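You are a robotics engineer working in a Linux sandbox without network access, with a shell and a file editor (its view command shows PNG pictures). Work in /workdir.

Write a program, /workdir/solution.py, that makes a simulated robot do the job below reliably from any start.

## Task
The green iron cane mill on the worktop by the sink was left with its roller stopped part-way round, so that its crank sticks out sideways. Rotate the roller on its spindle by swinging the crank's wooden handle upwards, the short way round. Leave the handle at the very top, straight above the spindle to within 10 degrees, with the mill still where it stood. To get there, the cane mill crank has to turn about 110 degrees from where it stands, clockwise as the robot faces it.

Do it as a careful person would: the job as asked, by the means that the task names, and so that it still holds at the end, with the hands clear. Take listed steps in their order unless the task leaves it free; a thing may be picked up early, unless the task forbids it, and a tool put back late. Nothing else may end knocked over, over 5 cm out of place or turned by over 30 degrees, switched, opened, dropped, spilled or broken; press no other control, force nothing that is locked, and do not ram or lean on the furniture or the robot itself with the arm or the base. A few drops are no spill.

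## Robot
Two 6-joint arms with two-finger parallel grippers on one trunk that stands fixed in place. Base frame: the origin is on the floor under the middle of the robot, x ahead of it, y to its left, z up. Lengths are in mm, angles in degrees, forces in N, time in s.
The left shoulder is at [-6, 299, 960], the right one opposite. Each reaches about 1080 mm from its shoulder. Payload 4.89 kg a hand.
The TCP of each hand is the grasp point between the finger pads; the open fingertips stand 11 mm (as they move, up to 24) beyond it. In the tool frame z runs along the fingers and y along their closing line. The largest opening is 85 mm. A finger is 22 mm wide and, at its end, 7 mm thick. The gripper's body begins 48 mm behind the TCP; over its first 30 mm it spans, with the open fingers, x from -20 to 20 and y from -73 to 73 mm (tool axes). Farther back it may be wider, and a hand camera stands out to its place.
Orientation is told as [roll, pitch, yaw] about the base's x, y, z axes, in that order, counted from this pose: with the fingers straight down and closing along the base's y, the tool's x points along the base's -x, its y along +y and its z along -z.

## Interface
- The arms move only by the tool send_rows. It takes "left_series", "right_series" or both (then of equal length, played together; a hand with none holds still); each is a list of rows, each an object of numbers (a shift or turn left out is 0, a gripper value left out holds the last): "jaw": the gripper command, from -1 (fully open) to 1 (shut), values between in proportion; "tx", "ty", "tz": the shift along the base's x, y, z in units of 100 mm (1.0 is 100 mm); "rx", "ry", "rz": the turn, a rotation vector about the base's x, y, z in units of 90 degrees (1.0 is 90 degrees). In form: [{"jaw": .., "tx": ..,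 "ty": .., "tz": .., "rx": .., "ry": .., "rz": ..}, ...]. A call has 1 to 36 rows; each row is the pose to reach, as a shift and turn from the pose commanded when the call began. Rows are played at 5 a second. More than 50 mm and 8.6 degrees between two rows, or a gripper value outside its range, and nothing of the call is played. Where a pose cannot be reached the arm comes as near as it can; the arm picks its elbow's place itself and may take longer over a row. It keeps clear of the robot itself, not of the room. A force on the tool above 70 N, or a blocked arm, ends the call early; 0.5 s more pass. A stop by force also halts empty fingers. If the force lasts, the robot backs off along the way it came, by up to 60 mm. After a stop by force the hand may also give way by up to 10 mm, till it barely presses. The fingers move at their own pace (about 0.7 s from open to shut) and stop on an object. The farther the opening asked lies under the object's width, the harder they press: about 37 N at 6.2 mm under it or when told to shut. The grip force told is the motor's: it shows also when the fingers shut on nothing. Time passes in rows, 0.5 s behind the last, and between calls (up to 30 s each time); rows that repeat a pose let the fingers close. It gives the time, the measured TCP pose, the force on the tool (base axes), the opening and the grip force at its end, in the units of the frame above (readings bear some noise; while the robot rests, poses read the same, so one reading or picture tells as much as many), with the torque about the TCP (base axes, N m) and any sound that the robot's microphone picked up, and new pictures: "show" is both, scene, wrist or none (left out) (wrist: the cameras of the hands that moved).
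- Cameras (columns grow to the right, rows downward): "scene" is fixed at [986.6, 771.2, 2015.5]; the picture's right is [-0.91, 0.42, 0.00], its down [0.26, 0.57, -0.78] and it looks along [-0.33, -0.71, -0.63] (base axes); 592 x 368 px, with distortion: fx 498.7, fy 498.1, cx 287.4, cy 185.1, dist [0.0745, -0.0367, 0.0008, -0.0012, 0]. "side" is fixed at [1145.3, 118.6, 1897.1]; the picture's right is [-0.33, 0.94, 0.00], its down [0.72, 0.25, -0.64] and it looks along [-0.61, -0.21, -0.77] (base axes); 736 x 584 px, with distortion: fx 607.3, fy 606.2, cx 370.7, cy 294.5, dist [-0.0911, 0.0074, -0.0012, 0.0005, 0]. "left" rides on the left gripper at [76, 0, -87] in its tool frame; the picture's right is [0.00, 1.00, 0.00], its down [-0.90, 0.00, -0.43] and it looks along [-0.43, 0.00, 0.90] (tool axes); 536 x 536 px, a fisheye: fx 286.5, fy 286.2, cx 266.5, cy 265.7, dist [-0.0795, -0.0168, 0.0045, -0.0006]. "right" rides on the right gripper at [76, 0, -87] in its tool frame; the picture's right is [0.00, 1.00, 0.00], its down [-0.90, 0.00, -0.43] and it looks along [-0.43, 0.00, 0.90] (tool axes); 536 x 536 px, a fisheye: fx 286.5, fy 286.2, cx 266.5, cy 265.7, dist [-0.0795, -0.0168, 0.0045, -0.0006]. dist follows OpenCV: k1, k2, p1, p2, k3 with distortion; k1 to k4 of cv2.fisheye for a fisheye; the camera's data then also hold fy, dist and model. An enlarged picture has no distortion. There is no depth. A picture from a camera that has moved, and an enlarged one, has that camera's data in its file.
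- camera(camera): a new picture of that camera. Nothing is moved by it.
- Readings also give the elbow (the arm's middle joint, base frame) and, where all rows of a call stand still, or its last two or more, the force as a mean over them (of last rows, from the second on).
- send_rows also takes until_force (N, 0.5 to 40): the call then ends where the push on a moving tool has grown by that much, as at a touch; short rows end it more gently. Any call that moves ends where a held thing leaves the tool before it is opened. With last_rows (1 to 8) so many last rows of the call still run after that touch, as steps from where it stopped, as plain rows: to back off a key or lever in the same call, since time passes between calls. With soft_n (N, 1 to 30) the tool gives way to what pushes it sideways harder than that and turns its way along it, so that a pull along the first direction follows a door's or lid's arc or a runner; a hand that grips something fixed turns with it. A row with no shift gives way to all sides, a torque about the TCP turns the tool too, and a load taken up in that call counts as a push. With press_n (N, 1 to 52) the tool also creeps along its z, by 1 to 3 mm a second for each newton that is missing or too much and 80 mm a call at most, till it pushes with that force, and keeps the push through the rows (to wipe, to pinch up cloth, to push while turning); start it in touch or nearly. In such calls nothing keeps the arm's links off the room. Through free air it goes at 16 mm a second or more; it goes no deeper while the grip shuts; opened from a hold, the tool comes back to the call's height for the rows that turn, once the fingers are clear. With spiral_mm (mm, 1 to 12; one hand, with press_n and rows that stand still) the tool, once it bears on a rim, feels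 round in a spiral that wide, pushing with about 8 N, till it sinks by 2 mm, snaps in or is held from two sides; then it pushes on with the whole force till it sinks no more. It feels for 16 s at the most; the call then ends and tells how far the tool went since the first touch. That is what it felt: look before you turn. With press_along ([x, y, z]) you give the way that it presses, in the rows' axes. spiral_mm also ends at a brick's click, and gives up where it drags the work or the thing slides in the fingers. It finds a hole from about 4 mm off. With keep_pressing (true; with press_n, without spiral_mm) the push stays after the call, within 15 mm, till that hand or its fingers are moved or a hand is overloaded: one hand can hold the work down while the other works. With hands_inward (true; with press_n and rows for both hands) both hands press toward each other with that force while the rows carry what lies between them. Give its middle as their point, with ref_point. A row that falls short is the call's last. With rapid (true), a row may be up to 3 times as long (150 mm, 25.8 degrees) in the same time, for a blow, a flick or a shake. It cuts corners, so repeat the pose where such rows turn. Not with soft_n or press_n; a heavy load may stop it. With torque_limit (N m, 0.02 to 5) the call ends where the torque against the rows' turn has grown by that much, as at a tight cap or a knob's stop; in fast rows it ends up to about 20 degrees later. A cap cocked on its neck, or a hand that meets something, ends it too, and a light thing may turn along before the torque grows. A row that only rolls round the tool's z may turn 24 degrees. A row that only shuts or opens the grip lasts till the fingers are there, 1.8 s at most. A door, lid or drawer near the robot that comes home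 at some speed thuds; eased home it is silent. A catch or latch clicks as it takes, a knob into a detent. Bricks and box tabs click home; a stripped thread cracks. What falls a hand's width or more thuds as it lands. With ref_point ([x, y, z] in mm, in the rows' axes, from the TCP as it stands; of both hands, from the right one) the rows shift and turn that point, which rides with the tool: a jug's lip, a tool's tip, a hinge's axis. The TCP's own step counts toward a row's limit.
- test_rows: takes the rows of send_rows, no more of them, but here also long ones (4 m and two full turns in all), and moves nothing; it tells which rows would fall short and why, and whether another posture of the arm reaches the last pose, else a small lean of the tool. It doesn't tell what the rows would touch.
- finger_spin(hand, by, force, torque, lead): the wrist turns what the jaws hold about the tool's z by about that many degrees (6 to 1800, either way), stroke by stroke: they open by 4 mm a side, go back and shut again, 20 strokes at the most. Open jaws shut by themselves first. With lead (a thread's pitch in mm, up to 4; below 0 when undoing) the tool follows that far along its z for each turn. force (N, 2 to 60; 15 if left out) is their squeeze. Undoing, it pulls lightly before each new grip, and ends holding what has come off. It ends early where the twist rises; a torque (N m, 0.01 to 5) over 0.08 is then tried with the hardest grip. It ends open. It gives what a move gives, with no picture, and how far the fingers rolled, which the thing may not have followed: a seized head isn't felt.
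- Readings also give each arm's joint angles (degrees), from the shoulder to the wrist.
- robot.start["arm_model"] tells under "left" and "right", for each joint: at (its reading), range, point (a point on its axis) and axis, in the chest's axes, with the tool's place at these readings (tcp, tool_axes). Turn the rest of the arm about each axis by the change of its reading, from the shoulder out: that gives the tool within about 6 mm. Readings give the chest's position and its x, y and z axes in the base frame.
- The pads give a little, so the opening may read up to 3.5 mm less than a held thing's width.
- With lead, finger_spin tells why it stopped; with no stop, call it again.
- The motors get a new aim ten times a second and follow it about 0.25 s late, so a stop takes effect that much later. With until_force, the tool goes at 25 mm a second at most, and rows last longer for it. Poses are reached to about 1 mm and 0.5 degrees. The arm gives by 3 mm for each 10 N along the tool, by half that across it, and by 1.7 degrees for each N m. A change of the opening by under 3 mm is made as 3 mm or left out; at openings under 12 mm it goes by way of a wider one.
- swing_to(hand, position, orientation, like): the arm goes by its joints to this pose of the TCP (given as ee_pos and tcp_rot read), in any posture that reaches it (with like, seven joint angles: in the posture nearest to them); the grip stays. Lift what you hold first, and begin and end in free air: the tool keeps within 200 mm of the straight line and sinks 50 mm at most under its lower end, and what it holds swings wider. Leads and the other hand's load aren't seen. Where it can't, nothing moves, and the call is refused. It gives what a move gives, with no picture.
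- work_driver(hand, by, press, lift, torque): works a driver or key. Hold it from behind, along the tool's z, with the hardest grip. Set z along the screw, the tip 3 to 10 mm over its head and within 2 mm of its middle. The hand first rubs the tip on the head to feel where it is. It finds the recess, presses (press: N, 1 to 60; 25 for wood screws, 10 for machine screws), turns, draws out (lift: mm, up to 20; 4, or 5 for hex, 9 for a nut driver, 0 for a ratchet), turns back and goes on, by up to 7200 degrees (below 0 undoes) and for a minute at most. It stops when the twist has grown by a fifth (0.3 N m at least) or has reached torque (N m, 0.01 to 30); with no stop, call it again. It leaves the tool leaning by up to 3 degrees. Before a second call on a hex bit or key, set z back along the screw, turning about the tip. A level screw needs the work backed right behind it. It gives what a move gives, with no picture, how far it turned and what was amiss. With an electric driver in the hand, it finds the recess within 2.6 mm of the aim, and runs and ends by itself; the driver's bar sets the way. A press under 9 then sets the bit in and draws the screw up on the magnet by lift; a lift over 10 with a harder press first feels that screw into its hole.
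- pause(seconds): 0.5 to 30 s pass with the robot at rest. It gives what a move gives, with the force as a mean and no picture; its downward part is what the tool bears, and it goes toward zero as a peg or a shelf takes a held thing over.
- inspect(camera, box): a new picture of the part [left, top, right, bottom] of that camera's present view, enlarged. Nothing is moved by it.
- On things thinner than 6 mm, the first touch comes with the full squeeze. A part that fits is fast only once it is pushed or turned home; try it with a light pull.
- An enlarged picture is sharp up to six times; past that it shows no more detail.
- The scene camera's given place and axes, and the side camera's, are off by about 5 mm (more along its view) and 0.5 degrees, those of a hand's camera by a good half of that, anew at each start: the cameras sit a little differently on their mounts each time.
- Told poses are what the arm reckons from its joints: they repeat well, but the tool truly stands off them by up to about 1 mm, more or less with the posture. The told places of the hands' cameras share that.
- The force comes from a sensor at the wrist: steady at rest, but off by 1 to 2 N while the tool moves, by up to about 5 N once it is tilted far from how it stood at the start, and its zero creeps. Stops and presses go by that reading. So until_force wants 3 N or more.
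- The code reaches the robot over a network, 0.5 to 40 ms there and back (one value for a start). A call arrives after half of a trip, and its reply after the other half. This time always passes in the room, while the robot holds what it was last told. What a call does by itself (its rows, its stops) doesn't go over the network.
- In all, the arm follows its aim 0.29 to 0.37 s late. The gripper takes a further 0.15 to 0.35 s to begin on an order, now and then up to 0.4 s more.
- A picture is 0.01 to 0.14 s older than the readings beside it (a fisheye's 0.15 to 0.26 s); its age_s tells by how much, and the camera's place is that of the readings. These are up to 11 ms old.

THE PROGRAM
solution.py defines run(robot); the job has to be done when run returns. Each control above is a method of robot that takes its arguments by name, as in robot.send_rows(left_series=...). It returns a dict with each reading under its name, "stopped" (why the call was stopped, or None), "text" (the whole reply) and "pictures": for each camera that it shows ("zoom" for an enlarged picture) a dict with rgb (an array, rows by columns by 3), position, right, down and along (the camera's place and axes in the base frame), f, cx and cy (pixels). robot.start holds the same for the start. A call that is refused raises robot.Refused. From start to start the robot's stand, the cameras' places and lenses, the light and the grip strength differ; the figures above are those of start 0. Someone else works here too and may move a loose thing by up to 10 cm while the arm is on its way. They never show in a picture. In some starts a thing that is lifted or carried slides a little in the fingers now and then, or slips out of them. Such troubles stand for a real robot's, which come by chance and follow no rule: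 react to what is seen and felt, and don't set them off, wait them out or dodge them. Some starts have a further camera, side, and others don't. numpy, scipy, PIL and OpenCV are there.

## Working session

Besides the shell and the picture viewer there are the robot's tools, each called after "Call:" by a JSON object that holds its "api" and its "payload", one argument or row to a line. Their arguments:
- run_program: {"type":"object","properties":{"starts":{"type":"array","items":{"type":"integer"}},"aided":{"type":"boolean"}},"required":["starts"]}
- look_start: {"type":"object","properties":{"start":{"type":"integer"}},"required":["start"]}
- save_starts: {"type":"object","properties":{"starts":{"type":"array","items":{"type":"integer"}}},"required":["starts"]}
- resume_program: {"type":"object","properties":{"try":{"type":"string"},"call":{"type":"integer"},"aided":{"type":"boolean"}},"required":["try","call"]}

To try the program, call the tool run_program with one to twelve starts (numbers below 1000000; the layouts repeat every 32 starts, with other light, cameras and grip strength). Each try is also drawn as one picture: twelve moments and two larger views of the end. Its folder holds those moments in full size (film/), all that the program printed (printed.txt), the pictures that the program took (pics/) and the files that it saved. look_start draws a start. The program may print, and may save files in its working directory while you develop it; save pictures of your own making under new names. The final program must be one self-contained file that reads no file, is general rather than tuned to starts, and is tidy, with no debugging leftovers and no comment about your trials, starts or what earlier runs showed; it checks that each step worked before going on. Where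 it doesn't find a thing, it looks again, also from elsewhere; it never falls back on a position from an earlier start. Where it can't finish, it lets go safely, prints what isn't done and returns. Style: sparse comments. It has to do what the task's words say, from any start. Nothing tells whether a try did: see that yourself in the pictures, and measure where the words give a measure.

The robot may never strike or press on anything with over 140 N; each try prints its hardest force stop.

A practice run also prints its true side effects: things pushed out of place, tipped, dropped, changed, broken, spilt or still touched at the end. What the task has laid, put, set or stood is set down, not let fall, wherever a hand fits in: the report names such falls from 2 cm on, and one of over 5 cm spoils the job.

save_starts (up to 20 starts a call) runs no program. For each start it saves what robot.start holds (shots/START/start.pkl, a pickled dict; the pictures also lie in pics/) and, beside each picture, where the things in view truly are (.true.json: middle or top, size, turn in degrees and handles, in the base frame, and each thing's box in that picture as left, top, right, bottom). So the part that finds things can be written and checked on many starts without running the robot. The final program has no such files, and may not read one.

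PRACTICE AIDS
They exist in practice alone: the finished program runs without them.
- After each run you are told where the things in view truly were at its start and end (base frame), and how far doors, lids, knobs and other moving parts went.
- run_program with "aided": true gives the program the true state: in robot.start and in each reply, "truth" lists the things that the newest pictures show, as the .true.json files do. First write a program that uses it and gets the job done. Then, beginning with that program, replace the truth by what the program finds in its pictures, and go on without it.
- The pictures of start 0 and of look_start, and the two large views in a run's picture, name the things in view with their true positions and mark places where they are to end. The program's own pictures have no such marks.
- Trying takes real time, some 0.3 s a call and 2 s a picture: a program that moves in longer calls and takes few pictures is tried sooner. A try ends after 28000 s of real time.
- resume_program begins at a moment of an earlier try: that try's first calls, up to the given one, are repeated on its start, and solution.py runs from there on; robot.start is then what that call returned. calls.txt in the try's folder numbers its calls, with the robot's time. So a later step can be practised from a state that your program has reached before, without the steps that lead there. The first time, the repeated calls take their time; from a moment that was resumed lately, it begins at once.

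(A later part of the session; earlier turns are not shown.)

```bash
cd /workdir && wc -l solution.py && cat solution.py
```

```text
461 solution.py
"""Swing the cane mill's crank up until its wooden handle stands straight above the spindle.

A crank pose is [x, y, z, yaw, angle]: the handle's middle, the heading of the spindle into the
mill, and the crank's angle from the top, clockwise as the robot faces it (mm and degrees).
"""
import cv2
import numpy as np
from scipy.ndimage import uniform_filter
from scipy.spatial.transform import Rotation

X, Y, UP = np.eye(3)
FINGERS_DOWN = np.diag([-1.0, 1.0, -1.0])
OPEN, SHUT = -1.0, 1.0

# The mill's shape; depths run along the spindle from the handle's middle.
THROW = 140.0
HANDLE_RADIUS, HANDLE_HALF = 11.0, 32.7
ARM_RADIUS, ARM_DEPTH = 5.0, 37.0
RIM_RADIUS, RIM_TUBE, RIM_DEPTH = 44.6, 5.4, 61.0
# Points on the green side plate and foot: depth, and left of and above the spindle.
BODY = np.array([(75, u, z) for u in (20, -15, -50, -75) for z in range(-185, 46, 25)
                 if np.hypot(u, z) > 55]
                + [(s, u, -200) for s in (85, 130, 175, 220) for u in (85, 55, -120, -150, -185)], float)

# Searching: the left hand camera's place (the right one mirrors it) and the point both look at.
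SURVEYS = [((340, 280, 1430), (800, 0, 1000)),
           ((380, 220, 1490), (750, -200, 950)),
           ((360, 300, 1350), (750, 200, 1000))]
# Measuring: the camera's bearings and elevations, seen from the crank.
CLOSE_VIEWS = [((-30, 18), (0, 28), (30, 14)), ((-20, 24), (6, 12), (22, 22))]
VIEW_RANGE = 350.0
# How far the TCP stands back from the handle's middle: when clear of it, for a last look, and to grip.
CLEAR, LAST_LOOK, GRIP = 160.0, 75.0, 6.0
STROKE = 14.0
GIVE_ACROSS, GIVE_ALONG = 0.15, 0.3
AIM, TOLERANCE = 4.0, 10.0
ROUNDS = 7


class Setback(Exception):
    """A step did not work out, so the mill has to be looked at again."""


def unit(v):
    return v / np.linalg.norm(v, axis=-1, keepdims=True)


def dot(a, b):
    return np.sum(a * b, axis=-1, keepdims=True)


def spin(degrees):
    return Rotation.from_rotvec(degrees, degrees=True).as_matrix()


def turn_between(start, end):
    return Rotation.from_matrix(end @ start.T).as_rotvec(degrees=True)


def wrap(degrees):
    return (degrees + 180) % 360 - 180


def column(start, stop, count):
    return np.linspace(start, stop, count)[:, None]


def grid(low, high, step):
    return np.stack(np.meshgrid(*map(np.arange, low, high, [step] * 3), indexing="ij"), -1).astype(float)


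class Crank:
    """Points and directions of one crank pose, or of an array of them."""

    def __init__(self, pose):
        self.pose = pose
        yaw, angle = np.radians(pose[..., 3:4]), np.radians(pose[..., 4:5])
        self.angle = wrap(pose[..., 4])
        self.handle = pose[..., :3]
        self.axis = np.cos(yaw) * X + np.sin(yaw) * Y
        self.left = np.cross(UP, self.axis)
        self.radial = np.cos(angle) * UP - np.sin(angle) * self.left
        self.spindle = self.handle - THROW * self.radial

    def shifted(self, shift):
        return Crank(self.pose + np.r_[shift, 0, 0])

    def turned(self, degrees):
        handle = self.spindle + THROW * spin(self.axis * degrees) @ self.radial
        return Crank(np.r_[handle, self.pose[3], self.pose[4] + degrees])

    def grasp(self, back=0.0):
        """End-on grasp: the pads push along the swing and the camera faces the spindle."""
        axes = np.c_[-self.radial, np.cross(self.radial, self.axis), self.axis]
        return self.handle - back * self.axis, axes

    def body(self):
        return self.spindle + BODY[:, :1] * self.axis + BODY[:, 1:2] * self.left + BODY[:, 2:] * UP

    def handle_outline(self, eye):
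        side = self.handle + column(-HANDLE_HALF + 2, HANDLE_HALF - 2, 12) * self.axis
        pieces = tube_outline(side, self.axis, HANDLE_RADIUS, eye)
        sight = self.handle - eye
        away = unit(sight - dot(sight, self.axis) * self.axis) * np.sign(dot(sight, self.axis))
        arc = column(-1.3, 1.3, 8)
        for end in (-1, 1):
            out = np.sin(arc) * np.cross(self.axis, away) - end * np.cos(arc) * away
            points = self.handle + end * HANDLE_HALF * self.axis + HANDLE_RADIUS * out
            normals = unit(np.cross(np.cross(self.axis, out), points - eye))
            pieces.append((points, normals * np.sign(dot(normals, out))))
        return joined(pieces)

    def arm_outline(self, eye):
        line = self.spindle + ARM_DEPTH * self.axis + column(8, THROW - 28, 18) * self.radial
        return joined(tube_outline(line, self.radial, ARM_RADIUS, eye))

    def rim_outline(self, eye):
        arc = column(0, 2 * np.pi, 31)[:-1]
        out = np.cos(arc) * UP + np.sin(arc) * self.left
        ring = self.spindle + RIM_DEPTH * self.axis + RIM_RADIUS * out
        return joined(tube_outline(ring, np.cross(self.axis, out), RIM_TUBE, eye))

    def outlines(self, eye):
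        return self.handle_outline(eye), self.arm_outline(eye), self.rim_outline(eye)


def tube_outline(line, direction, radius, eye):
    """Points and outward normals on the two edges of a tube, as seen from eye."""
    normals = unit(np.cross(direction, line - eye))
    return [(line + side * radius * normals, side * normals) for side in (-1, 1)]


def joined(pieces):
    return [np.concatenate(part, axis=-2) for part in zip(*pieces)]


def project(camera, points):
    """Pixel of each point; far outside the picture where the lens does not see it."""
    offset = points - camera["position"]
    x, y, z = (offset @ camera[name] for name in ("right", "down", "along"))
    across = np.hypot(x, y) + 1e-9
    slant = np.arctan2(across, z)
    k = camera.get("dist")
    if camera.get("model") == "fisheye":
        scale = slant * np.polyval([*k[::-1], 1], slant ** 2) / across
        x, y, seen = x * scale, y * scale, slant < 1.05
    else:
        x, y, seen = x / np.maximum(z, 1), y / np.maximum(z, 1), slant < 0.85
        if k is not None:
            r2 = x * x + y * y
            scale = np.polyval([k[4], k[1], k[0], 1], r2) + 2 * (k[2] * y + k[3] * x)
            x, y = x * scale + k[3] * r2, y * scale + k[2] * r2
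    pixels = np.stack([camera["cx"] + camera["f"] * x, camera["cy"] + camera.get("fy", camera["f"]) * y], -1)
    return np.where(seen[..., None], pixels, -1000.0)


class View:
    """One picture, with colour measures that depend little on the light."""

    def __init__(self, picture):
        self.camera, self.eye = picture, picture["position"]
        self.colour = np.log(cv2.GaussianBlur(picture["rgb"].astype(np.float32), (0, 0), 0.9) + 10)
        red, green, blue = np.moveaxis(self.colour, -1, 0)
        self.orange = red - 0.7 * green - 0.3 * blue
        self.green = np.clip((green - np.maximum(red, blue)) / 0.08, 0, 1)

    def at(self, image, points):
        """Image values at the points; NaN outside the picture."""
        pixels = project(self.camera, points).astype(np.float32)
        values = cv2.remap(image, pixels.reshape(-1, pixels.shape[-2], 2), None, cv2.INTER_LINEAR,
                           borderValue=(np.nan,) * 4)
        return values.reshape(points.shape[:-1] + image.shape[2:])

    def orange_spots(self):
        levels = np.clip(self.orange * 200 + 50, 0, 255).astype(np.uint8)
        spots = (levels.astype(np.float32) - cv2.medianBlur(levels, 41)) / 200
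        return cv2.GaussianBlur(np.clip(spots, 0, 0.2), (0, 0), 2.5)

    def step(self, points, normals, width):
        """Size of the colour change across each point."""
        change = self.at(self.colour, points + width * normals) - self.at(self.colour, points - width * normals)
        return np.linalg.norm(change, axis=-1)


def vote(views, images, points):
    return np.mean([np.nan_to_num(view.at(image, points)) for view, image in zip(views, images)], axis=0)


def handle_score(views, crank, width):
    """How much more orange the handle is than its surroundings."""
    score = 0
    for view in views:
        points, normals = crank.handle_outline(view.eye)
        contrast = view.at(view.orange, points - width * normals) - view.at(view.orange, points + width * normals)
        score += np.nan_to_num(np.tanh(contrast / 0.3)).mean(-1)
    return score / len(views)


def edge_score(views, crank, width):
    """How strong the edges are along the outlines of the handle, the crank's arm and the wheel."""
    score = 0
    for view in views:
        step = np.nan_to_num(view.step(*joined(crank.outlines(view.eye)), width))
        score += (step / (step + 0.4)).mean(-1)
    return score / len(views)


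def support(views, crank):
    """Share of outline points that lie on an edge running their way."""
    shares = []
    for view in views:
        for points, normals in crank.outlines(view.eye):
            across = view.step(points, normals, 1.8)
            along = view.step(points, unit(np.cross(normals, points - view.eye)), 1.8)
            outside = view.step(points + 4 * normals, normals, 1.8)
            shares.append(np.mean(across > np.maximum(1.5 * along, outside) + 0.02))
    return np.mean(shares)


def climb(score, crank, spread, rounds=12):
    """The best-scoring pose nearby, by sampling ever closer around the best samples."""
    random = np.random.default_rng(0)
    pose, covariance = crank.pose, np.diag(np.square(spread))
    for _ in range(rounds):
        poses = random.multivariate_normal(pose, covariance, 150, check_valid="ignore")
        best = poses[np.argsort(-score(Crank(poses[:, None])))[:12]]
        covariance = 0.35 * covariance + 0.65 * (best - pose).T @ (best - pose) / len(best)
        pose = best.mean(axis=0)
    return Crank(pose)


def best_of(score, poses):
    poses = np.array(poses)
    scores = score(Crank(poses[:, None]))
    return scores.max(), Crank(poses[scores.argmax()])


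def scan(score, handle, yaws, angles):
    return best_of(score, [[*handle, yaw, angle] for yaw in yaws for angle in angles])


def find_crank(views):
    """Rough pose from distant views: the green body first, then a wooden handle that fits it."""
    greens = [cv2.GaussianBlur(view.green, (0, 0), 2) for view in views]
    space = grid((300, -900, 700), (1300, 900, 1500), 20)
    bulk = uniform_filter(vote(views, greens, space) ** 2, 9, mode="constant")
    body = space.reshape(-1, 3)[bulk.argmax()]

    space = grid(body - (350, 350, 150), body + 350, 7)
    spots = vote(views, [view.orange_spots() for view in views], space).ravel()
    space = space.reshape(-1, 3)
    heading = np.degrees(np.arctan2(body[1], body[0]))

    def fit(crank):
        return vote(views, greens, crank.body()).mean(-1) + handle_score(views, crank, 8)

    found = []
    for _ in range(10):
        handle = space[spots.argmax()]
        spots[np.linalg.norm(space - handle, axis=1) < 45] = 0
        found.append(scan(fit, handle, heading + np.arange(-90, 91, 10), range(-180, 180, 10)))
    crank = climb(fit, max(found, key=lambda item: item[0])[1], (5, 5, 5, 6, 6))
    if vote(views, greens, crank.body()).mean() < 0.25 or handle_score(views, crank, 8) < 0.2:
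        raise Setback("the mill and its handle were not found")
    return crank


def refine(views, crank, spread):
    crank = climb(lambda c: edge_score(views, c, 2.0), crank, spread)
    return climb(lambda c: edge_score(views, c, 0.8), crank, np.minimum(spread, 0.7))


def fit_crank(views, rough):
    """Exact pose from close views: the handle by its colour, then all parts by their edges."""
    crank = climb(lambda c: handle_score(views, c, 6), rough, (15, 15, 15, 8, 0))
    crank = climb(lambda c: handle_score(views, c, 2), crank, (3, 3, 3, 3, 0))
    yaws = crank.pose[3] + np.arange(-6, 7, 2)
    crank = scan(lambda c: edge_score(views, c, 2.0), crank.handle, yaws, np.arange(-180, 180, 1.5))[1]
    crank = refine(views, crank, (2, 2, 2, 1.5, 1))
    if support(views, crank) < 0.58:
        raise Setback("the crank was not made out from close by")
    return crank


def refit_crank(view, crank):
    """Check from one view that the crank is still in place, and even out the camera's error."""
    shifts = grid((-48, -48, -8), (49, 49, 9), 4).reshape(-1, 3)
    seen = best_of(lambda c: edge_score([view], c, 2.5), [crank.shifted(shift).pose for shift in shifts])[1]
    seen = refine([view], seen, (2, 2, 2, 0, 0))
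    shift = seen.handle - crank.handle
    along = shift @ crank.axis
    across = shift - along * crank.axis
    if np.linalg.norm(across) > 12 or abs(along) > 18 or support([view], seen) < 0.5:
        raise Setback("the crank is no longer where it was measured")
    return crank.shifted(across / 2)


class Hand:
    """One arm, moved by absolute poses: a TCP position and a matrix of tool axes."""

    def __init__(self, robot, side):
        self.robot, self.side = robot, side
        self.reading = robot.start
        self.pose = position, axes = self.measured()
        self.shoulder = np.array(robot.start["chest position"]) + robot.start["arm_model"][side]["point"][0]
        self.lens = robot.start["pictures"][side]
        self.lens_place = axes.T @ (self.lens["position"] - position)
        self.lens_axes = axes.T @ np.c_[self.lens["right"], self.lens["down"], self.lens["along"]]

    def read(self, name):
        return np.array(self.reading[f"{self.side}_{name}"], float)

    def measured(self):
        tilt = Rotation.from_euler("xyz", self.read("tcp_rot"), degrees=True).as_matrix()
        return self.read("ee_pos"), tilt @ FINGERS_DOWN

    def play(self, poses, jaw, **options):
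        """Pass through the poses and settle at the last; tells whether the hand got there."""
        position, axes = self.pose
        rows = []
        for to_position, to_axes in poses + poses[-1:] * 2:
            values = np.r_[(to_position - position) / 100, turn_between(axes, to_axes) / 90, jaw]
            rows.append(dict(zip(("tx", "ty", "tz", "rx", "ry", "rz", "jaw"), values.tolist())))
        self.reading = self.robot.send_rows(**{f"{self.side}_series": rows}, **options)
        position, axes = self.measured()
        arrived = (not self.reading["stopped"] and np.linalg.norm(position - poses[-1][0]) < 5
                   and np.linalg.norm(turn_between(axes, poses[-1][1])) < 4)
        # Under load the arm gives, so rows then count from the commanded pose.
        self.pose = poses[-1] if arrived and jaw == SHUT else (position, axes)
        return arrived

    def move(self, to_position, to_axes, step=35.0, **options):
        position, axes = self.pose
        shift, turn = to_position - position, turn_between(axes, to_axes)
        count = int(max(np.linalg.norm(shift) / step, np.linalg.norm(turn) / 7.5)) + 1
        parts = np.arange(1, count + 1) / count
        return self.play([(position + part * shift, spin(part * turn) @ axes) for part in parts], OPEN, **options)

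    def set_jaw(self, jaw):
        self.play([self.pose] * 2, jaw)

    def look_from(self, eye, target):
        """Put the camera at eye, with the target in the part of its picture that the fingers leave free."""
        along = unit(np.subtract(target, eye))
        right = unit(np.cross(UP, along))
        axes = np.c_[right, np.cross(along, right), along] @ spin(-14 * X) @ self.lens_axes.T
        self.move(eye - axes @ self.lens_place, axes)
        if self.reading["stopped"]:
            raise Setback(f"the {self.side} arm was stopped: {self.reading['stopped']}")

    def enlarged_view(self, points):
        position, axes = self.measured()
        right, down, along = (axes @ self.lens_axes).T
        camera = dict(self.lens, position=position + axes @ self.lens_place, right=right, down=down, along=along)
        pixels = project(camera, points)
        middle, half = (pixels.min(0) + pixels.max(0)) / 2, np.ptp(pixels, axis=0).max() / 2 + 30
        box = np.clip(np.r_[middle - half, middle + half], 0, min(self.lens["rgb"].shape[:2]) - 1)
        return View(self.robot.inspect(camera=self.side, box=box.astype(int).tolist())["pictures"]["zoom"])


def take_view(robot, camera):
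    return View(robot.camera(camera=camera)["pictures"][camera])


def survey(robot, hands, eye, target):
    for hand in hands:
        hand.look_from(np.multiply(eye, (1, 1 if hand.side == "left" else -1, 1)), target)
    return find_crank([take_view(robot, camera) for camera in robot.start["pictures"]])


def measure(hand, rough, directions):
    middle = (rough.handle + rough.spindle + ARM_DEPTH * rough.axis) / 2
    # Views from above the handle show it against the worktop rather than the wooden cupboards.
    anchor = np.r_[middle[:2], max(rough.handle[2], rough.spindle[2])]
    views = []
    for bearing, elevation in np.radians(directions):
        level = np.sin(bearing) * rough.left - np.cos(bearing) * rough.axis
        eye = anchor + VIEW_RANGE * (np.cos(elevation) * level + np.sin(elevation) * UP)
        hand.look_from(eye, middle)
        views.append(hand.enlarged_view(joined(rough.outlines(eye))[0]))
    return fit_crank(views, rough)


def check_grip(hand):
    if abs(hand.read("gripper_width") - 2 * HANDLE_RADIUS) > 4:
        raise Setback("the handle is not between the fingers")


def turn_to_top(hand, crank):
    """Grip the handle and carry it round the spindle, easing the arc wherever it strains the mill."""
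    unloaded = hand.read("wrist_force")
    hand.set_jaw(SHUT)
    check_grip(hand)
    strokes = int(np.ceil(abs(crank.angle) / STROKE))
    stroke = -crank.angle / strokes
    for _ in range(strokes):
        load = hand.read("wrist_force") - unloaded
        if np.linalg.norm(load) > 30:
            raise Setback("the crank strains against the hand")
        ease = GIVE_ACROSS * (load @ crank.radial) * crank.radial + GIVE_ALONG * (load @ crank.axis) * crank.axis
        path = [crank.shifted(part * ease).turned(part * stroke) for part in np.linspace(0, 1, 8)[1:]]
        if not hand.play([step.grasp(GRIP) for step in path], SHUT, until_force=22):
            raise Setback("the crank did not follow the swing")
        check_grip(hand)
        crank = path[-1]
    return crank


def let_go(hand):
    hand.set_jaw(OPEN)
    position, axes = hand.pose
    hand.move(position - (CLEAR - GRIP) * axes[:, 2], axes, step=15)


def swing(hand, crank):
    """Bring the handle to the top and draw the hand back; returns the pose that the crank should have."""
    if not hand.move(*crank.grasp(CLEAR)):
        raise Setback("the hand cannot get in front of the handle")
    try:
        if not hand.move(*crank.grasp(LAST_LOOK), step=5, until_force=8):
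            raise Setback("the way to the handle is blocked")
        crank = refit_crank(take_view(hand.robot, hand.side), crank)
        if not hand.move(*crank.grasp(GRIP), step=5, until_force=8):
            raise Setback("the fingers did not get round the handle")
        return turn_to_top(hand, crank)
    finally:
        let_go(hand)


def report(crank, start):
    if crank is None:
        print("Not done: the handle was not seen standing at the top.")
    elif abs(crank.angle) > TOLERANCE:
        print(f"Not done: the handle stands {abs(crank.angle):.0f} degrees from the top.")
    elif start is not None and np.linalg.norm(crank.spindle - start.spindle) > 20:
        print("The handle is at the top, but the mill no longer stands where it stood.")
    else:
        print(f"Done: the handle stands {abs(crank.angle):.1f} degrees from the top.")


def run(robot):
    hands = [Hand(robot, "right"), Hand(robot, "left")]
    expected = crank = start = None
    setbacks = 0
    for rounds_left in reversed(range(ROUNDS)):
        try:
            crank = None
            if expected is None:
                expected = survey(robot, hands, *SURVEYS[setbacks % len(SURVEYS)])
            # The arm that stands most nearly in line with the spindle works with a free wrist.
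            hand = min(hands, key=lambda h: abs((h.shoulder - expected.spindle) @ expected.left))
            crank = measure(hand, expected, CLOSE_VIEWS[setbacks % len(CLOSE_VIEWS)])
            if abs(crank.angle) <= AIM or not rounds_left:
                break
            start = crank
            expected = swing(hand, crank)
        except (Setback, robot.Refused) as reason:
            print(f"Setback: {reason}.")
            expected = None
            setbacks += 1
    report(crank, start)
```

Call:
{"api": "run_program", "payload": {
  "starts": [100,101,102]
}}

```text
start 100: the program ran to its end; ended at 62 s after 33 calls; force stops 0; side effects: none; picture: runs/006_start100/film.png
truly, at the start (base frame, mm): cane mill crank middle [926.0, -160.0, 1130.0], turned to 69.9 degrees (shut 0.0, open 360.0)
truly, at the end (base frame, mm): cane mill crank middle [916.0, -170.0, 1150.0], turned to 180.2 degrees (shut 0.0, open 360.0); back roller of the cane mill middle [899.0, -232.0, 1135.0], turned to 180.2 degrees (shut 0.0, open 360.0)
truly, parts that move: cane mill crank turns from 0 (shut) to 360 (open) degrees: 69.9 at the start, 69.3 to 180.2 on the way, 180.2 at the end; back roller of the cane mill turns from 0 (shut) to 360 (open) degrees: 69.9 at the start, 69.3 to 180.2 on the way, 180.2 at the end; cutlery cupboard left drawer slides from 0 (shut) to 420 (open) mm: 0 at the start, 0 to 0 on the way, 0 at the end; cutlery cupboard right drawer slides from 0 (shut) to 420 (open) mm: 0 at the start, 0 to 0 on the way, 0 at the end
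Done: the handle stands 0.2 degrees from the top.

start 101: the program ran to its end; ended at 61 s after 33 calls; force stops 0; side effects: none; picture: runs/006_start101/film.png
truly, at the start (base frame, mm): cane mill crank middle [891.0, -124.0, 1130.0], turned to 69.9 degrees (shut 0.0, open 360.0)
truly, at the end (base frame, mm): cane mill crank middle [881.0, -134.0, 1150.0], turned to 180.9 degrees (shut 0.0, open 360.0); back roller of the cane mill middle [864.0, -196.0, 1135.0], turned to 180.9 degrees (shut 0.0, open 360.0)
truly, parts that move: cane mill crank turns from 0 (shut) to 360 (open) degrees: 69.9 at the start, 69.9 to 180.9 on the way, 180.9 at the end; back roller of the cane mill turns from 0 (shut) to 360 (open) degrees: 69.9 at the start, 69.9 to 180.9 on the way, 180.9 at the end; cutlery cupboard left drawer slides from 0 (shut) to 420 (open) mm: 0 at the start, 0 to 0 on the way, 0 at the end; cutlery cupboard right drawer slides from 0 (shut) to 420 (open) mm: 0 at the start, 0 to 0 on the way, 0 at the end
Done: the handle stands 0.5 degrees from the top.

start 102: the program ran to its end; ended at 62 s after 33 calls; force stops 0; side effects: none; picture: runs/006_start102/film.png
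truly, at the start (base frame, mm): cane mill crank middle [891.0, -195.0, 1130.0], turned to 69.9 degrees (shut 0.0, open 360.0)
truly, at the end (base frame, mm): cane mill crank middle [881.0, -205.0, 1150.0], turned to 180.1 degrees (shut 0.0, open 360.0); back roller of the cane mill middle [864.0, -267.0, 1135.0], turned to 180.1 degrees (shut 0.0, open 360.0)
truly, parts that move: cane mill crank turns from 0 (shut) to 360 (open) degrees: 69.9 at the start, 69.6 to 180.1 on the way, 180.1 at the end; back roller of the cane mill turns from 0 (shut) to 360 (open) degrees: 69.9 at the start, 69.6 to 180.1 on the way, 180.1 at the end; cutlery cupboard left drawer slides from 0 (shut) to 420 (open) mm: 0 at the start, 0 to 0 on the way, 0 at the end; cutlery cupboard right drawer slides from 0 (shut) to 420 (open) mm: 0 at the start, 0 to 0 on the way, 0 at the end
Done: the handle stands 0.4 degrees from the top.
```

View /workdir/runs/006_start100/film.png

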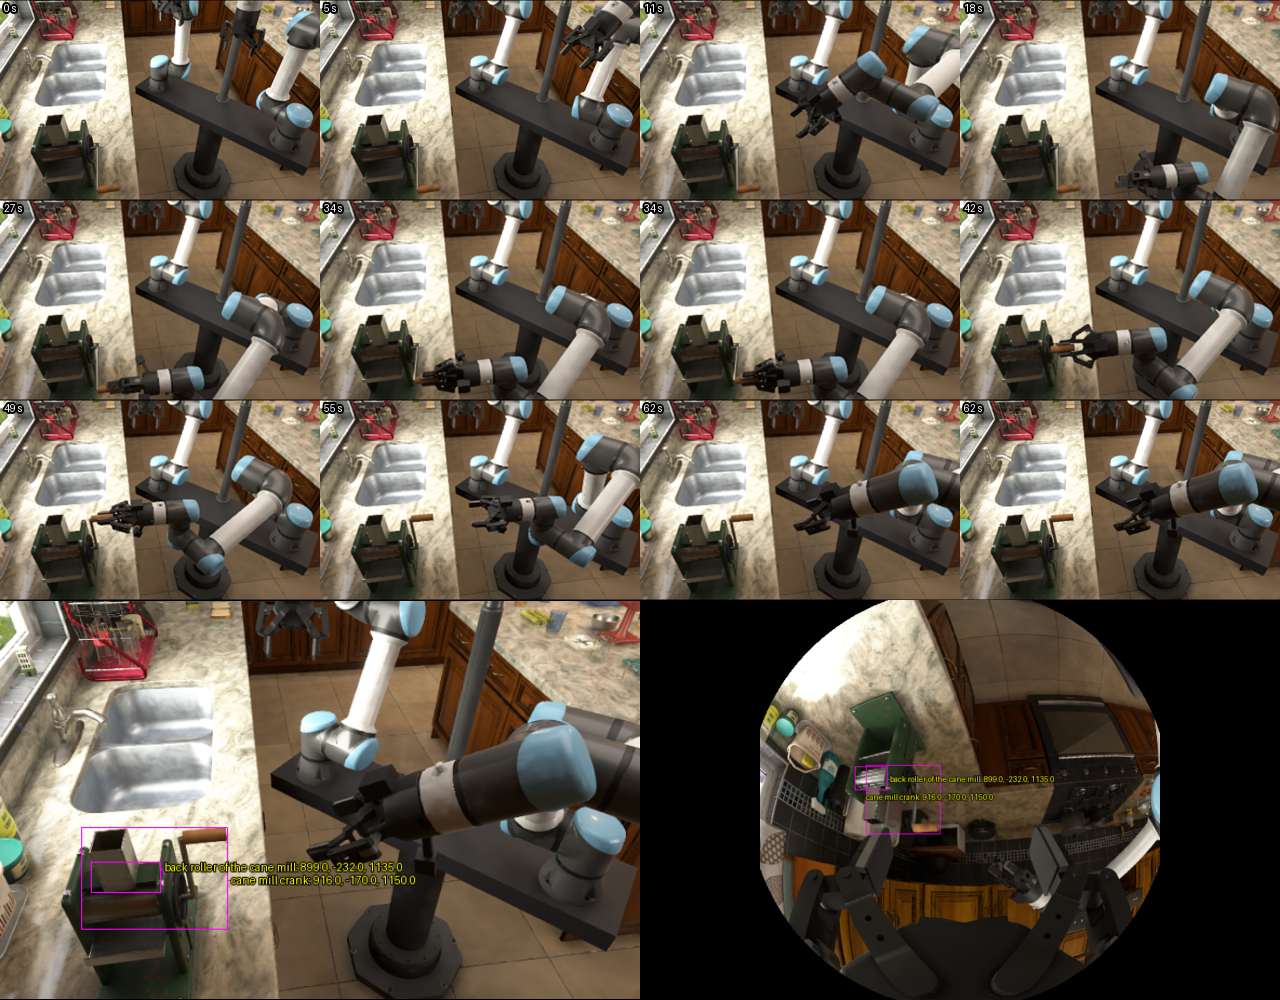

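```bash
cd /workdir && cat runs/006_start100/calls.txt; ls runs/006_start100 runs/006_start100/pics runs/006_start100/film; cp solution.py v1.py
```

```text
1 2.5 s send_rows
2 5.0 s send_rows
3 5.0 s camera
4 5.0 s camera
5 5.0 s camera
6 5.1 s camera
7 9.1 s send_rows
8 9.2 s inspect
9 11.2 s send_rows
10 11.3 s inspect
11 13.3 s send_rows
12 13.4 s inspect
13 18.2 s send_rows
14 22.9 s send_rows
15 22.9 s camera
16 27.0 s send_rows
17 29.5 s send_rows
18 32.0 s send_rows
19 34.4 s send_rows
20 36.9 s send_rows
21 39.4 s send_rows
22 41.8 s send_rows
23 44.3 s send_rows
24 46.8 s send_rows
25 49.2 s send_rows
26 51.7 s send_rows
27 54.9 s send_rows
28 57.4 s send_rows
29 57.4 s inspect
30 59.5 s send_rows
31 59.5 s inspect
32 61.6 s send_rows
33 61.6 s inspect
runs/006_start100:
calls.txt
film
film.png
pics
printed.txt
solution.py

runs/006_start100/film:
00_0s.png
01_5s.png
02_11s.png
03_18s.png
04_27s.png
05_34s.png
06_34s.png
07_42s.png
08_49s.png
09_55s.png
10_62s.png
11_62s.png

runs/006_start100/pics:
000_left.json
000_left.png
000_right.json
000_right.png
000_scene.json
000_scene.png
000_side.json
000_side.png
003_scene.json
003_scene.png
004_right.json
004_right.png
005_left.json
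005_left.png
006_side.json
006_side.png
008_zoom.json
008_zoom.png
011_zoom.json
011_zoom.png
013_zoom.json
013_zoom.png
017_left.json
017_left.png
036_zoom.json
036_zoom.png
038_zoom.json
038_zoom.png
041_zoom.json
041_zoom.png
```

```bash
cd /workdir && python -c "
from PIL import Image
import glob
fs=sorted(glob.glob('runs/006_start100/pics/*.png'))[4:]
W=400
im=Image.new('RGB',(W*4,W*3))
for i,f in enumerate(fs):
    a=Image.open(f).convert('RGB'); a.thumbnail((W,W)); im.paste(a,((i%4)*W,(i//4)*W))
im.save('m100.png')
"
```

```text
(no output)
```

View /workdir/m100.png

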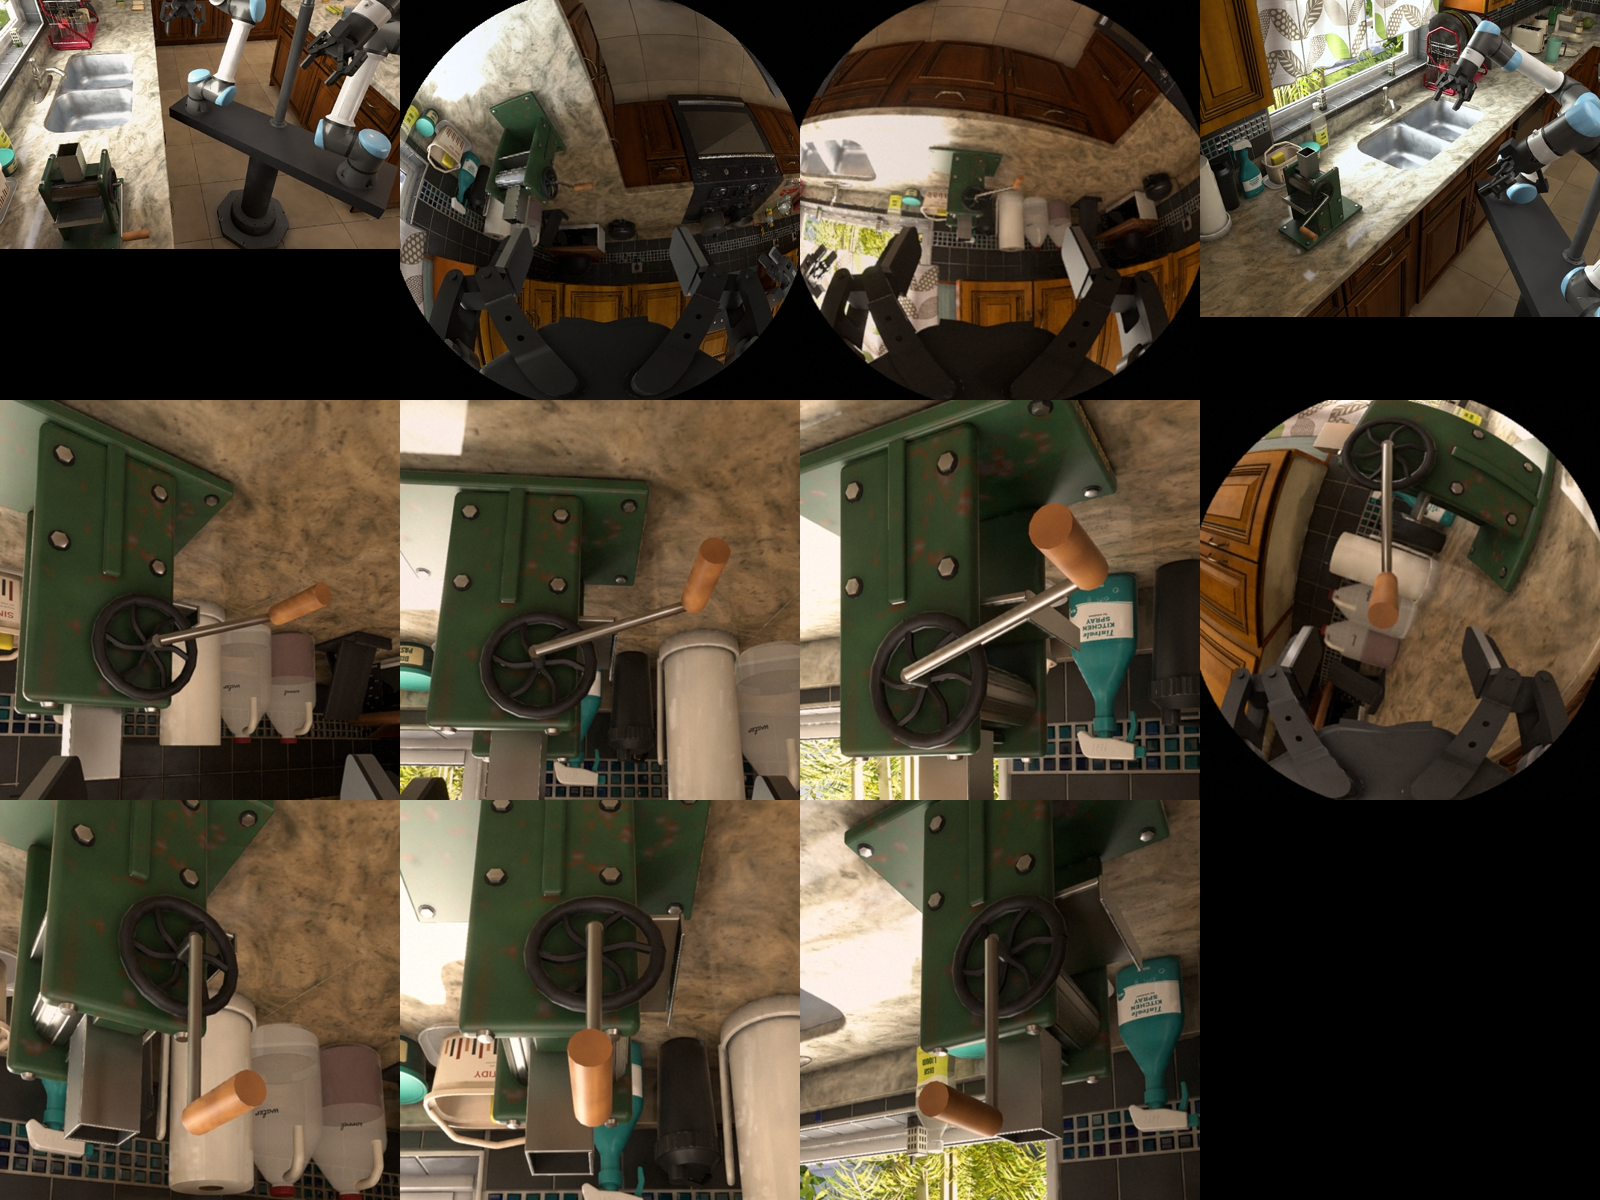

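Call:
{"api": "run_program", "payload": {
  "starts": [1103,2204,3305,4406,5507,6608,7709,8810,9911,11012,12113,13214]
}}

```text
start 1103: the program ran to its end; ended at 62 s after 33 calls; force stops 0; side effects: none; picture: runs/007_start1103/film.png
truly, at the start (base frame, mm): cane mill crank middle [926.0, -160.0, 1130.0], turned to 69.9 degrees (shut 0.0, open 360.0)
truly, at the end (base frame, mm): cane mill crank middle [916.0, -170.0, 1150.0], turned to 181.5 degrees (shut 0.0, open 360.0); back roller of the cane mill middle [900.0, -232.0, 1135.0], turned to 181.5 degrees (shut 0.0, open 360.0)
truly, parts that move: cane mill crank turns from 0 (shut) to 360 (open) degrees: 69.9 at the start, 69.9 to 181.5 on the way, 181.5 at the end; back roller of the cane mill turns from 0 (shut) to 360 (open) degrees: 69.9 at the start, 69.9 to 181.5 on the way, 181.5 at the end; cutlery cupboard left drawer slides from 0 (shut) to 420 (open) mm: 0 at the start, 0 to 0 on the way, 0 at the end; cutlery cupboard right drawer slides from 0 (shut) to 420 (open) mm: 0 at the start, 0 to 0 on the way, 0 at the end
Done: the handle stands 1.0 degrees from the top.

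start 2204: the program ran to its end; ended at 62 s after 33 calls; force stops 0; side effects: none; picture: runs/007_start2204/film.png
truly, at the start (base frame, mm): cane mill crank middle [891.0, -124.0, 1130.0], turned to 69.9 degrees (shut 0.0, open 360.0)
truly, at the end (base frame, mm): cane mill crank middle [881.0, -134.0, 1150.0], turned to 180.1 degrees (shut 0.0, open 360.0); back roller of the cane mill middle [864.0, -197.0, 1135.0], turned to 180.1 degrees (shut 0.0, open 360.0)
truly, parts that move: cane mill crank turns from 0 (shut) to 360 (open) degrees: 69.9 at the start, 69.9 to 180.2 on the way, 180.1 at the end; back roller of the cane mill turns from 0 (shut) to 360 (open) degrees: 69.9 at the start, 69.9 to 180.2 on the way, 180.1 at the end; cutlery cupboard left drawer slides from 0 (shut) to 420 (open) mm: 0 at the start, 0 to 0 on the way, 0 at the end; cutlery cupboard right drawer slides from 0 (shut) to 420 (open) mm: 0 at the start, 0 to 0 on the way, 0 at the end
Done: the handle stands 0.1 degrees from the top.

start 3305: the program ran to its end; ended at 63 s after 33 calls; force stops 0; side effects: none; picture: runs/007_start3305/film.png
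truly, at the start (base frame, mm): cane mill crank middle [891.0, -195.0, 1130.0], turned to 69.9 degrees (shut 0.0, open 360.0)
truly, at the end (base frame, mm): cane mill crank middle [881.0, -204.0, 1150.0], turned to 178.8 degrees (shut 0.0, open 360.0); back roller of the cane mill middle [864.0, -267.0, 1135.0], turned to 178.8 degrees (shut 0.0, open 360.0)
truly, parts that move: cane mill crank turns from 0 (shut) to 360 (open) degrees: 69.9 at the start, 69.9 to 178.8 on the way, 178.8 at the end; back roller of the cane mill turns from 0 (shut) to 360 (open) degrees: 69.9 at the start, 69.9 to 178.8 on the way, 178.8 at the end; cutlery cupboard left drawer slides from 0 (shut) to 420 (open) mm: 0 at the start, 0 to 0 on the way, 0 at the end; cutlery cupboard right drawer slides from 0 (shut) to 420 (open) mm: 0 at the start, 0 to 0 on the way, 0 at the end
Done: the handle stands 1.0 degrees from the top.

start 4406: the program ran to its end; ended at 62 s after 33 calls; force stops 0; side effects: none; picture: runs/007_start4406/film.png
truly, at the start (base frame, mm): cane mill crank middle [891.0, -124.0, 1130.0], turned to 69.9 degrees (shut 0.0, open 360.0)
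truly, at the end (base frame, mm): cane mill crank middle [881.0, -134.0, 1150.0], turned to 179.0 degrees (shut 0.0, open 360.0); back roller of the cane mill middle [864.0, -197.0, 1135.0], turned to 179.0 degrees (shut 0.0, open 360.0)
truly, parts that move: cane mill crank turns from 0 (shut) to 360 (open) degrees: 69.9 at the start, 69.9 to 179 on the way, 179 at the end; back roller of the cane mill turns from 0 (shut) to 360 (open) degrees: 69.9 at the start, 69.9 to 179 on the way, 179 at the end; cutlery cupboard left drawer slides from 0 (shut) to 420 (open) mm: 0 at the start, 0 to 0 on the way, 0 at the end; cutlery cupboard right drawer slides from 0 (shut) to 420 (open) mm: 0 at the start, 0 to 0 on the way, 0 at the end
Done: the handle stands 0.9 degrees from the top.

start 5507: the program ran to its end; ended at 61 s after 33 calls; force stops 0; side effects: none; picture: runs/007_start5507/film.png
truly, at the start (base frame, mm): cane mill crank middle [891.0, -195.0, 1130.0], turned to 69.9 degrees (shut 0.0, open 360.0)
truly, at the end (base frame, mm): cane mill crank middle [881.0, -205.0, 1150.0], turned to 181.0 degrees (shut 0.0, open 360.0); back roller of the cane mill middle [864.0, -267.0, 1135.0], turned to 181.0 degrees (shut 0.0, open 360.0)
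truly, parts that move: cane mill crank turns from 0 (shut) to 360 (open) degrees: 69.9 at the start, 69.7 to 181 on the way, 181 at the end; back roller of the cane mill turns from 0 (shut) to 360 (open) degrees: 69.9 at the start, 69.7 to 181 on the way, 181 at the end; cutlery cupboard left drawer slides from 0 (shut) to 420 (open) mm: 0 at the start, 0 to 0 on the way, 0 at the end; cutlery cupboard right drawer slides from 0 (shut) to 420 (open) mm: 0 at the start, 0 to 0 on the way, 0 at the end
Done: the handle stands 0.6 degrees from the top.

start 6608: the program ran to its end; ended at 61 s after 33 calls; force stops 0; side effects: none; picture: runs/007_start6608/film.png
truly, at the start (base frame, mm): cane mill crank middle [891.0, -124.0, 1130.0], turned to 69.9 degrees (shut 0.0, open 360.0)
truly, at the end (base frame, mm): cane mill crank middle [881.0, -134.0, 1150.0], turned to 179.9 degrees (shut 0.0, open 360.0); back roller of the cane mill middle [864.0, -196.0, 1135.0], turned to 179.9 degrees (shut 0.0, open 360.0)
truly, parts that move: cane mill crank turns from 0 (shut) to 360 (open) degrees: 69.9 at the start, 69.7 to 179.9 on the way, 179.9 at the end; back roller of the cane mill turns from 0 (shut) to 360 (open) degrees: 69.9 at the start, 69.7 to 179.9 on the way, 179.9 at the end; cutlery cupboard left drawer slides from 0 (shut) to 420 (open) mm: 0 at the start, 0 to 0 on the way, 0 at the end; cutlery cupboard right drawer slides from 0 (shut) to 420 (open) mm: 0 at the start, 0 to 0 on the way, 0 at the end
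Done: the handle stands 0.7 degrees from the top.

start 7709: the program ran to its end; ended at 61 s after 33 calls; force stops 0; side effects: none; picture: runs/007_start7709/film.png
truly, at the start (base frame, mm): cane mill crank middle [891.0, -124.0, 1130.0], turned to 69.9 degrees (shut 0.0, open 360.0)
truly, at the end (base frame, mm): cane mill crank middle [881.0, -134.0, 1150.0], turned to 181.0 degrees (shut 0.0, open 360.0); back roller of the cane mill middle [864.0, -196.0, 1135.0], turned to 181.0 degrees (shut 0.0, open 360.0)
truly, parts that move: cane mill crank turns from 0 (shut) to 360 (open) degrees: 69.9 at the start, 69.9 to 181 on the way, 181 at the end; back roller of the cane mill turns from 0 (shut) to 360 (open) degrees: 69.9 at the start, 69.9 to 181 on the way, 181 at the end; cutlery cupboard left drawer slides from 0 (shut) to 420 (open) mm: 0 at the start, 0 to 0 on the way, 0 at the end; cutlery cupboard right drawer slides from 0 (shut) to 420 (open) mm: 0 at the start, 0 to 0 on the way, 0 at the end
Done: the handle stands 0.9 degrees from the top.

start 8810: the program ran to its end; ended at 60 s after 33 calls; force stops 0; side effects: none; picture: runs/007_start8810/film.png
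truly, at the start (base frame, mm): cane mill crank middle [926.0, -160.0, 1130.0], turned to 69.9 degrees (shut 0.0, open 360.0)
truly, at the end (base frame, mm): cane mill crank middle [916.0, -169.0, 1150.0], turned to 179.6 degrees (shut 0.0, open 360.0); back roller of the cane mill middle [899.0, -232.0, 1135.0], turned to 179.6 degrees (shut 0.0, open 360.0)
truly, parts that move: cane mill crank turns from 0 (shut) to 360 (open) degrees: 69.9 at the start, 69.7 to 179.6 on the way, 179.6 at the end; back roller of the cane mill turns from 0 (shut) to 360 (open) degrees: 69.9 at the start, 69.7 to 179.6 on the way, 179.6 at the end; cutlery cupboard left drawer slides from 0 (shut) to 420 (open) mm: 0 at the start, 0 to 0 on the way, 0 at the end; cutlery cupboard right drawer slides from 0 (shut) to 420 (open) mm: 0 at the start, 0 to 0 on the way, 0 at the end
Done: the handle stands 0.6 degrees from the top.

start 9911: the program ran to its end; ended at 59 s after 33 calls; force stops 0; side effects: none; picture: runs/007_start9911/film.png
truly, at the start (base frame, mm): cane mill crank middle [891.0, -124.0, 1130.0], turned to 69.9 degrees (shut 0.0, open 360.0)
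truly, at the end (base frame, mm): cane mill crank middle [881.0, -134.0, 1150.0], turned to 180.3 degrees (shut 0.0, open 360.0); back roller of the cane mill middle [864.0, -197.0, 1135.0], turned to 180.3 degrees (shut 0.0, open 360.0)
truly, parts that move: cane mill crank turns from 0 (shut) to 360 (open) degrees: 69.9 at the start, 69.9 to 180.3 on the way, 180.3 at the end; back roller of the cane mill turns from 0 (shut) to 360 (open) degrees: 69.9 at the start, 69.9 to 180.3 on the way, 180.3 at the end; cutlery cupboard left drawer slides from 0 (shut) to 420 (open) mm: 0 at the start, 0 to 0 on the way, 0 at the end; cutlery cupboard right drawer slides from 0 (shut) to 420 (open) mm: 0 at the start, 0 to 0 on the way, 0 at the end
Done: the handle stands 0.2 degrees from the top.

start 11012: the program ran to its end; ended at 61 s after 33 calls; force stops 0; side effects: none; picture: runs/007_start11012/film.png
truly, at the start (base frame, mm): cane mill crank middle [926.0, -160.0, 1130.0], turned to 69.9 degrees (shut 0.0, open 360.0)
truly, at the end (base frame, mm): cane mill crank middle [916.0, -169.0, 1150.0], turned to 179.3 degrees (shut 0.0, open 360.0); back roller of the cane mill middle [899.0, -232.0, 1135.0], turned to 179.3 degrees (shut 0.0, open 360.0)
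truly, parts that move: cane mill crank turns from 0 (shut) to 360 (open) degrees: 69.9 at the start, 69.8 to 179.3 on the way, 179.3 at the end; back roller of the cane mill turns from 0 (shut) to 360 (open) degrees: 69.9 at the start, 69.8 to 179.3 on the way, 179.3 at the end; cutlery cupboard left drawer slides from 0 (shut) to 420 (open) mm: 0 at the start, 0 to 0 on the way, 0 at the end; cutlery cupboard right drawer slides from 0 (shut) to 420 (open) mm: 0 at the start, 0 to 0 on the way, 0 at the end
Done: the handle stands 0.8 degrees from the top.

start 12113: the program ran to its end; ended at 59 s after 33 calls; force stops 0; side effects: none; picture: runs/007_start12113/film.png
truly, at the start (base frame, mm): cane mill crank middle [891.0, -124.0, 1130.0], turned to 69.9 degrees (shut 0.0, open 360.0)
truly, at the end (base frame, mm): cane mill crank middle [881.0, -134.0, 1150.0], turned to 181.2 degrees (shut 0.0, open 360.0); back roller of the cane mill middle [864.0, -196.0, 1135.0], turned to 181.2 degrees (shut 0.0, open 360.0)
truly, parts that move: cane mill crank turns from 0 (shut) to 360 (open) degrees: 69.9 at the start, 69.9 to 181.2 on the way, 181.2 at the end; back roller of the cane mill turns from 0 (shut) to 360 (open) degrees: 69.9 at the start, 69.9 to 181.2 on the way, 181.2 at the end; cutlery cupboard left drawer slides from 0 (shut) to 420 (open) mm: 0 at the start, 0 to 0 on the way, 0 at the end; cutlery cupboard right drawer slides from 0 (shut) to 420 (open) mm: 0 at the start, 0 to 0 on the way, 0 at the end
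Done: the handle stands 1.4 degrees from the top.

start 13214: the program ran to its end; ended at 63 s after 33 calls; force stops 0; side effects: none; picture: runs/007_start13214/film.png
truly, at the start (base frame, mm): cane mill crank middle [891.0, -124.0, 1130.0], turned to 69.9 degrees (shut 0.0, open 360.0)
truly, at the end (base frame, mm): cane mill crank middle [881.0, -134.0, 1150.0], turned to 179.8 degrees (shut 0.0, open 360.0); back roller of the cane mill middle [864.0, -196.0, 1135.0], turned to 179.8 degrees (shut 0.0, open 360.0)
truly, parts that move: cane mill crank turns from 0 (shut) to 360 (open) degrees: 69.9 at the start, 69.9 to 179.8 on the way, 179.8 at the end; back roller of the cane mill turns from 0 (shut) to 360 (open) degrees: 69.9 at the start, 69.9 to 179.8 on the way, 179.8 at the end; cutlery cupboard left drawer slides from 0 (shut) to 420 (open) mm: 0 at the start, 0 to 0 on the way, 0 at the end; cutlery cupboard right drawer slides from 0 (shut) to 420 (open) mm: 0 at the start, 0 to 0 on the way, 0 at the end
Done: the handle stands 0.0 degrees from the top.
```

```bash
cd /workdir && cat runs/007_start1103/pics/005_left.json; echo; cat runs/007_start1103/pics/008_zoom.json; echo; cat runs/007_start1103/pics/003_scene.json; for d in runs/00[67]_*; do echo $d $(ls $d/pics/*.png | wc -l); done; nproc
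```

```text
runs/006_start100 15
runs/006_start101 15
runs/006_start102 15
runs/007_start11012 15
runs/007_start1103 15
runs/007_start12113 15
runs/007_start13214 15
runs/007_start2204 15
runs/007_start3305 15
runs/007_start4406 15
runs/007_start5507 15
runs/007_start6608 15
runs/007_start7709 15
runs/007_start8810 15
runs/007_start9911 15
2cat: runs/007_start1103/pics/005_left.json: No such file or directory
cat: runs/007_start1103/pics/008_zoom.json: No such file or directory
cat: runs/007_start1103/pics/003_scene.json: No such file or directory
```

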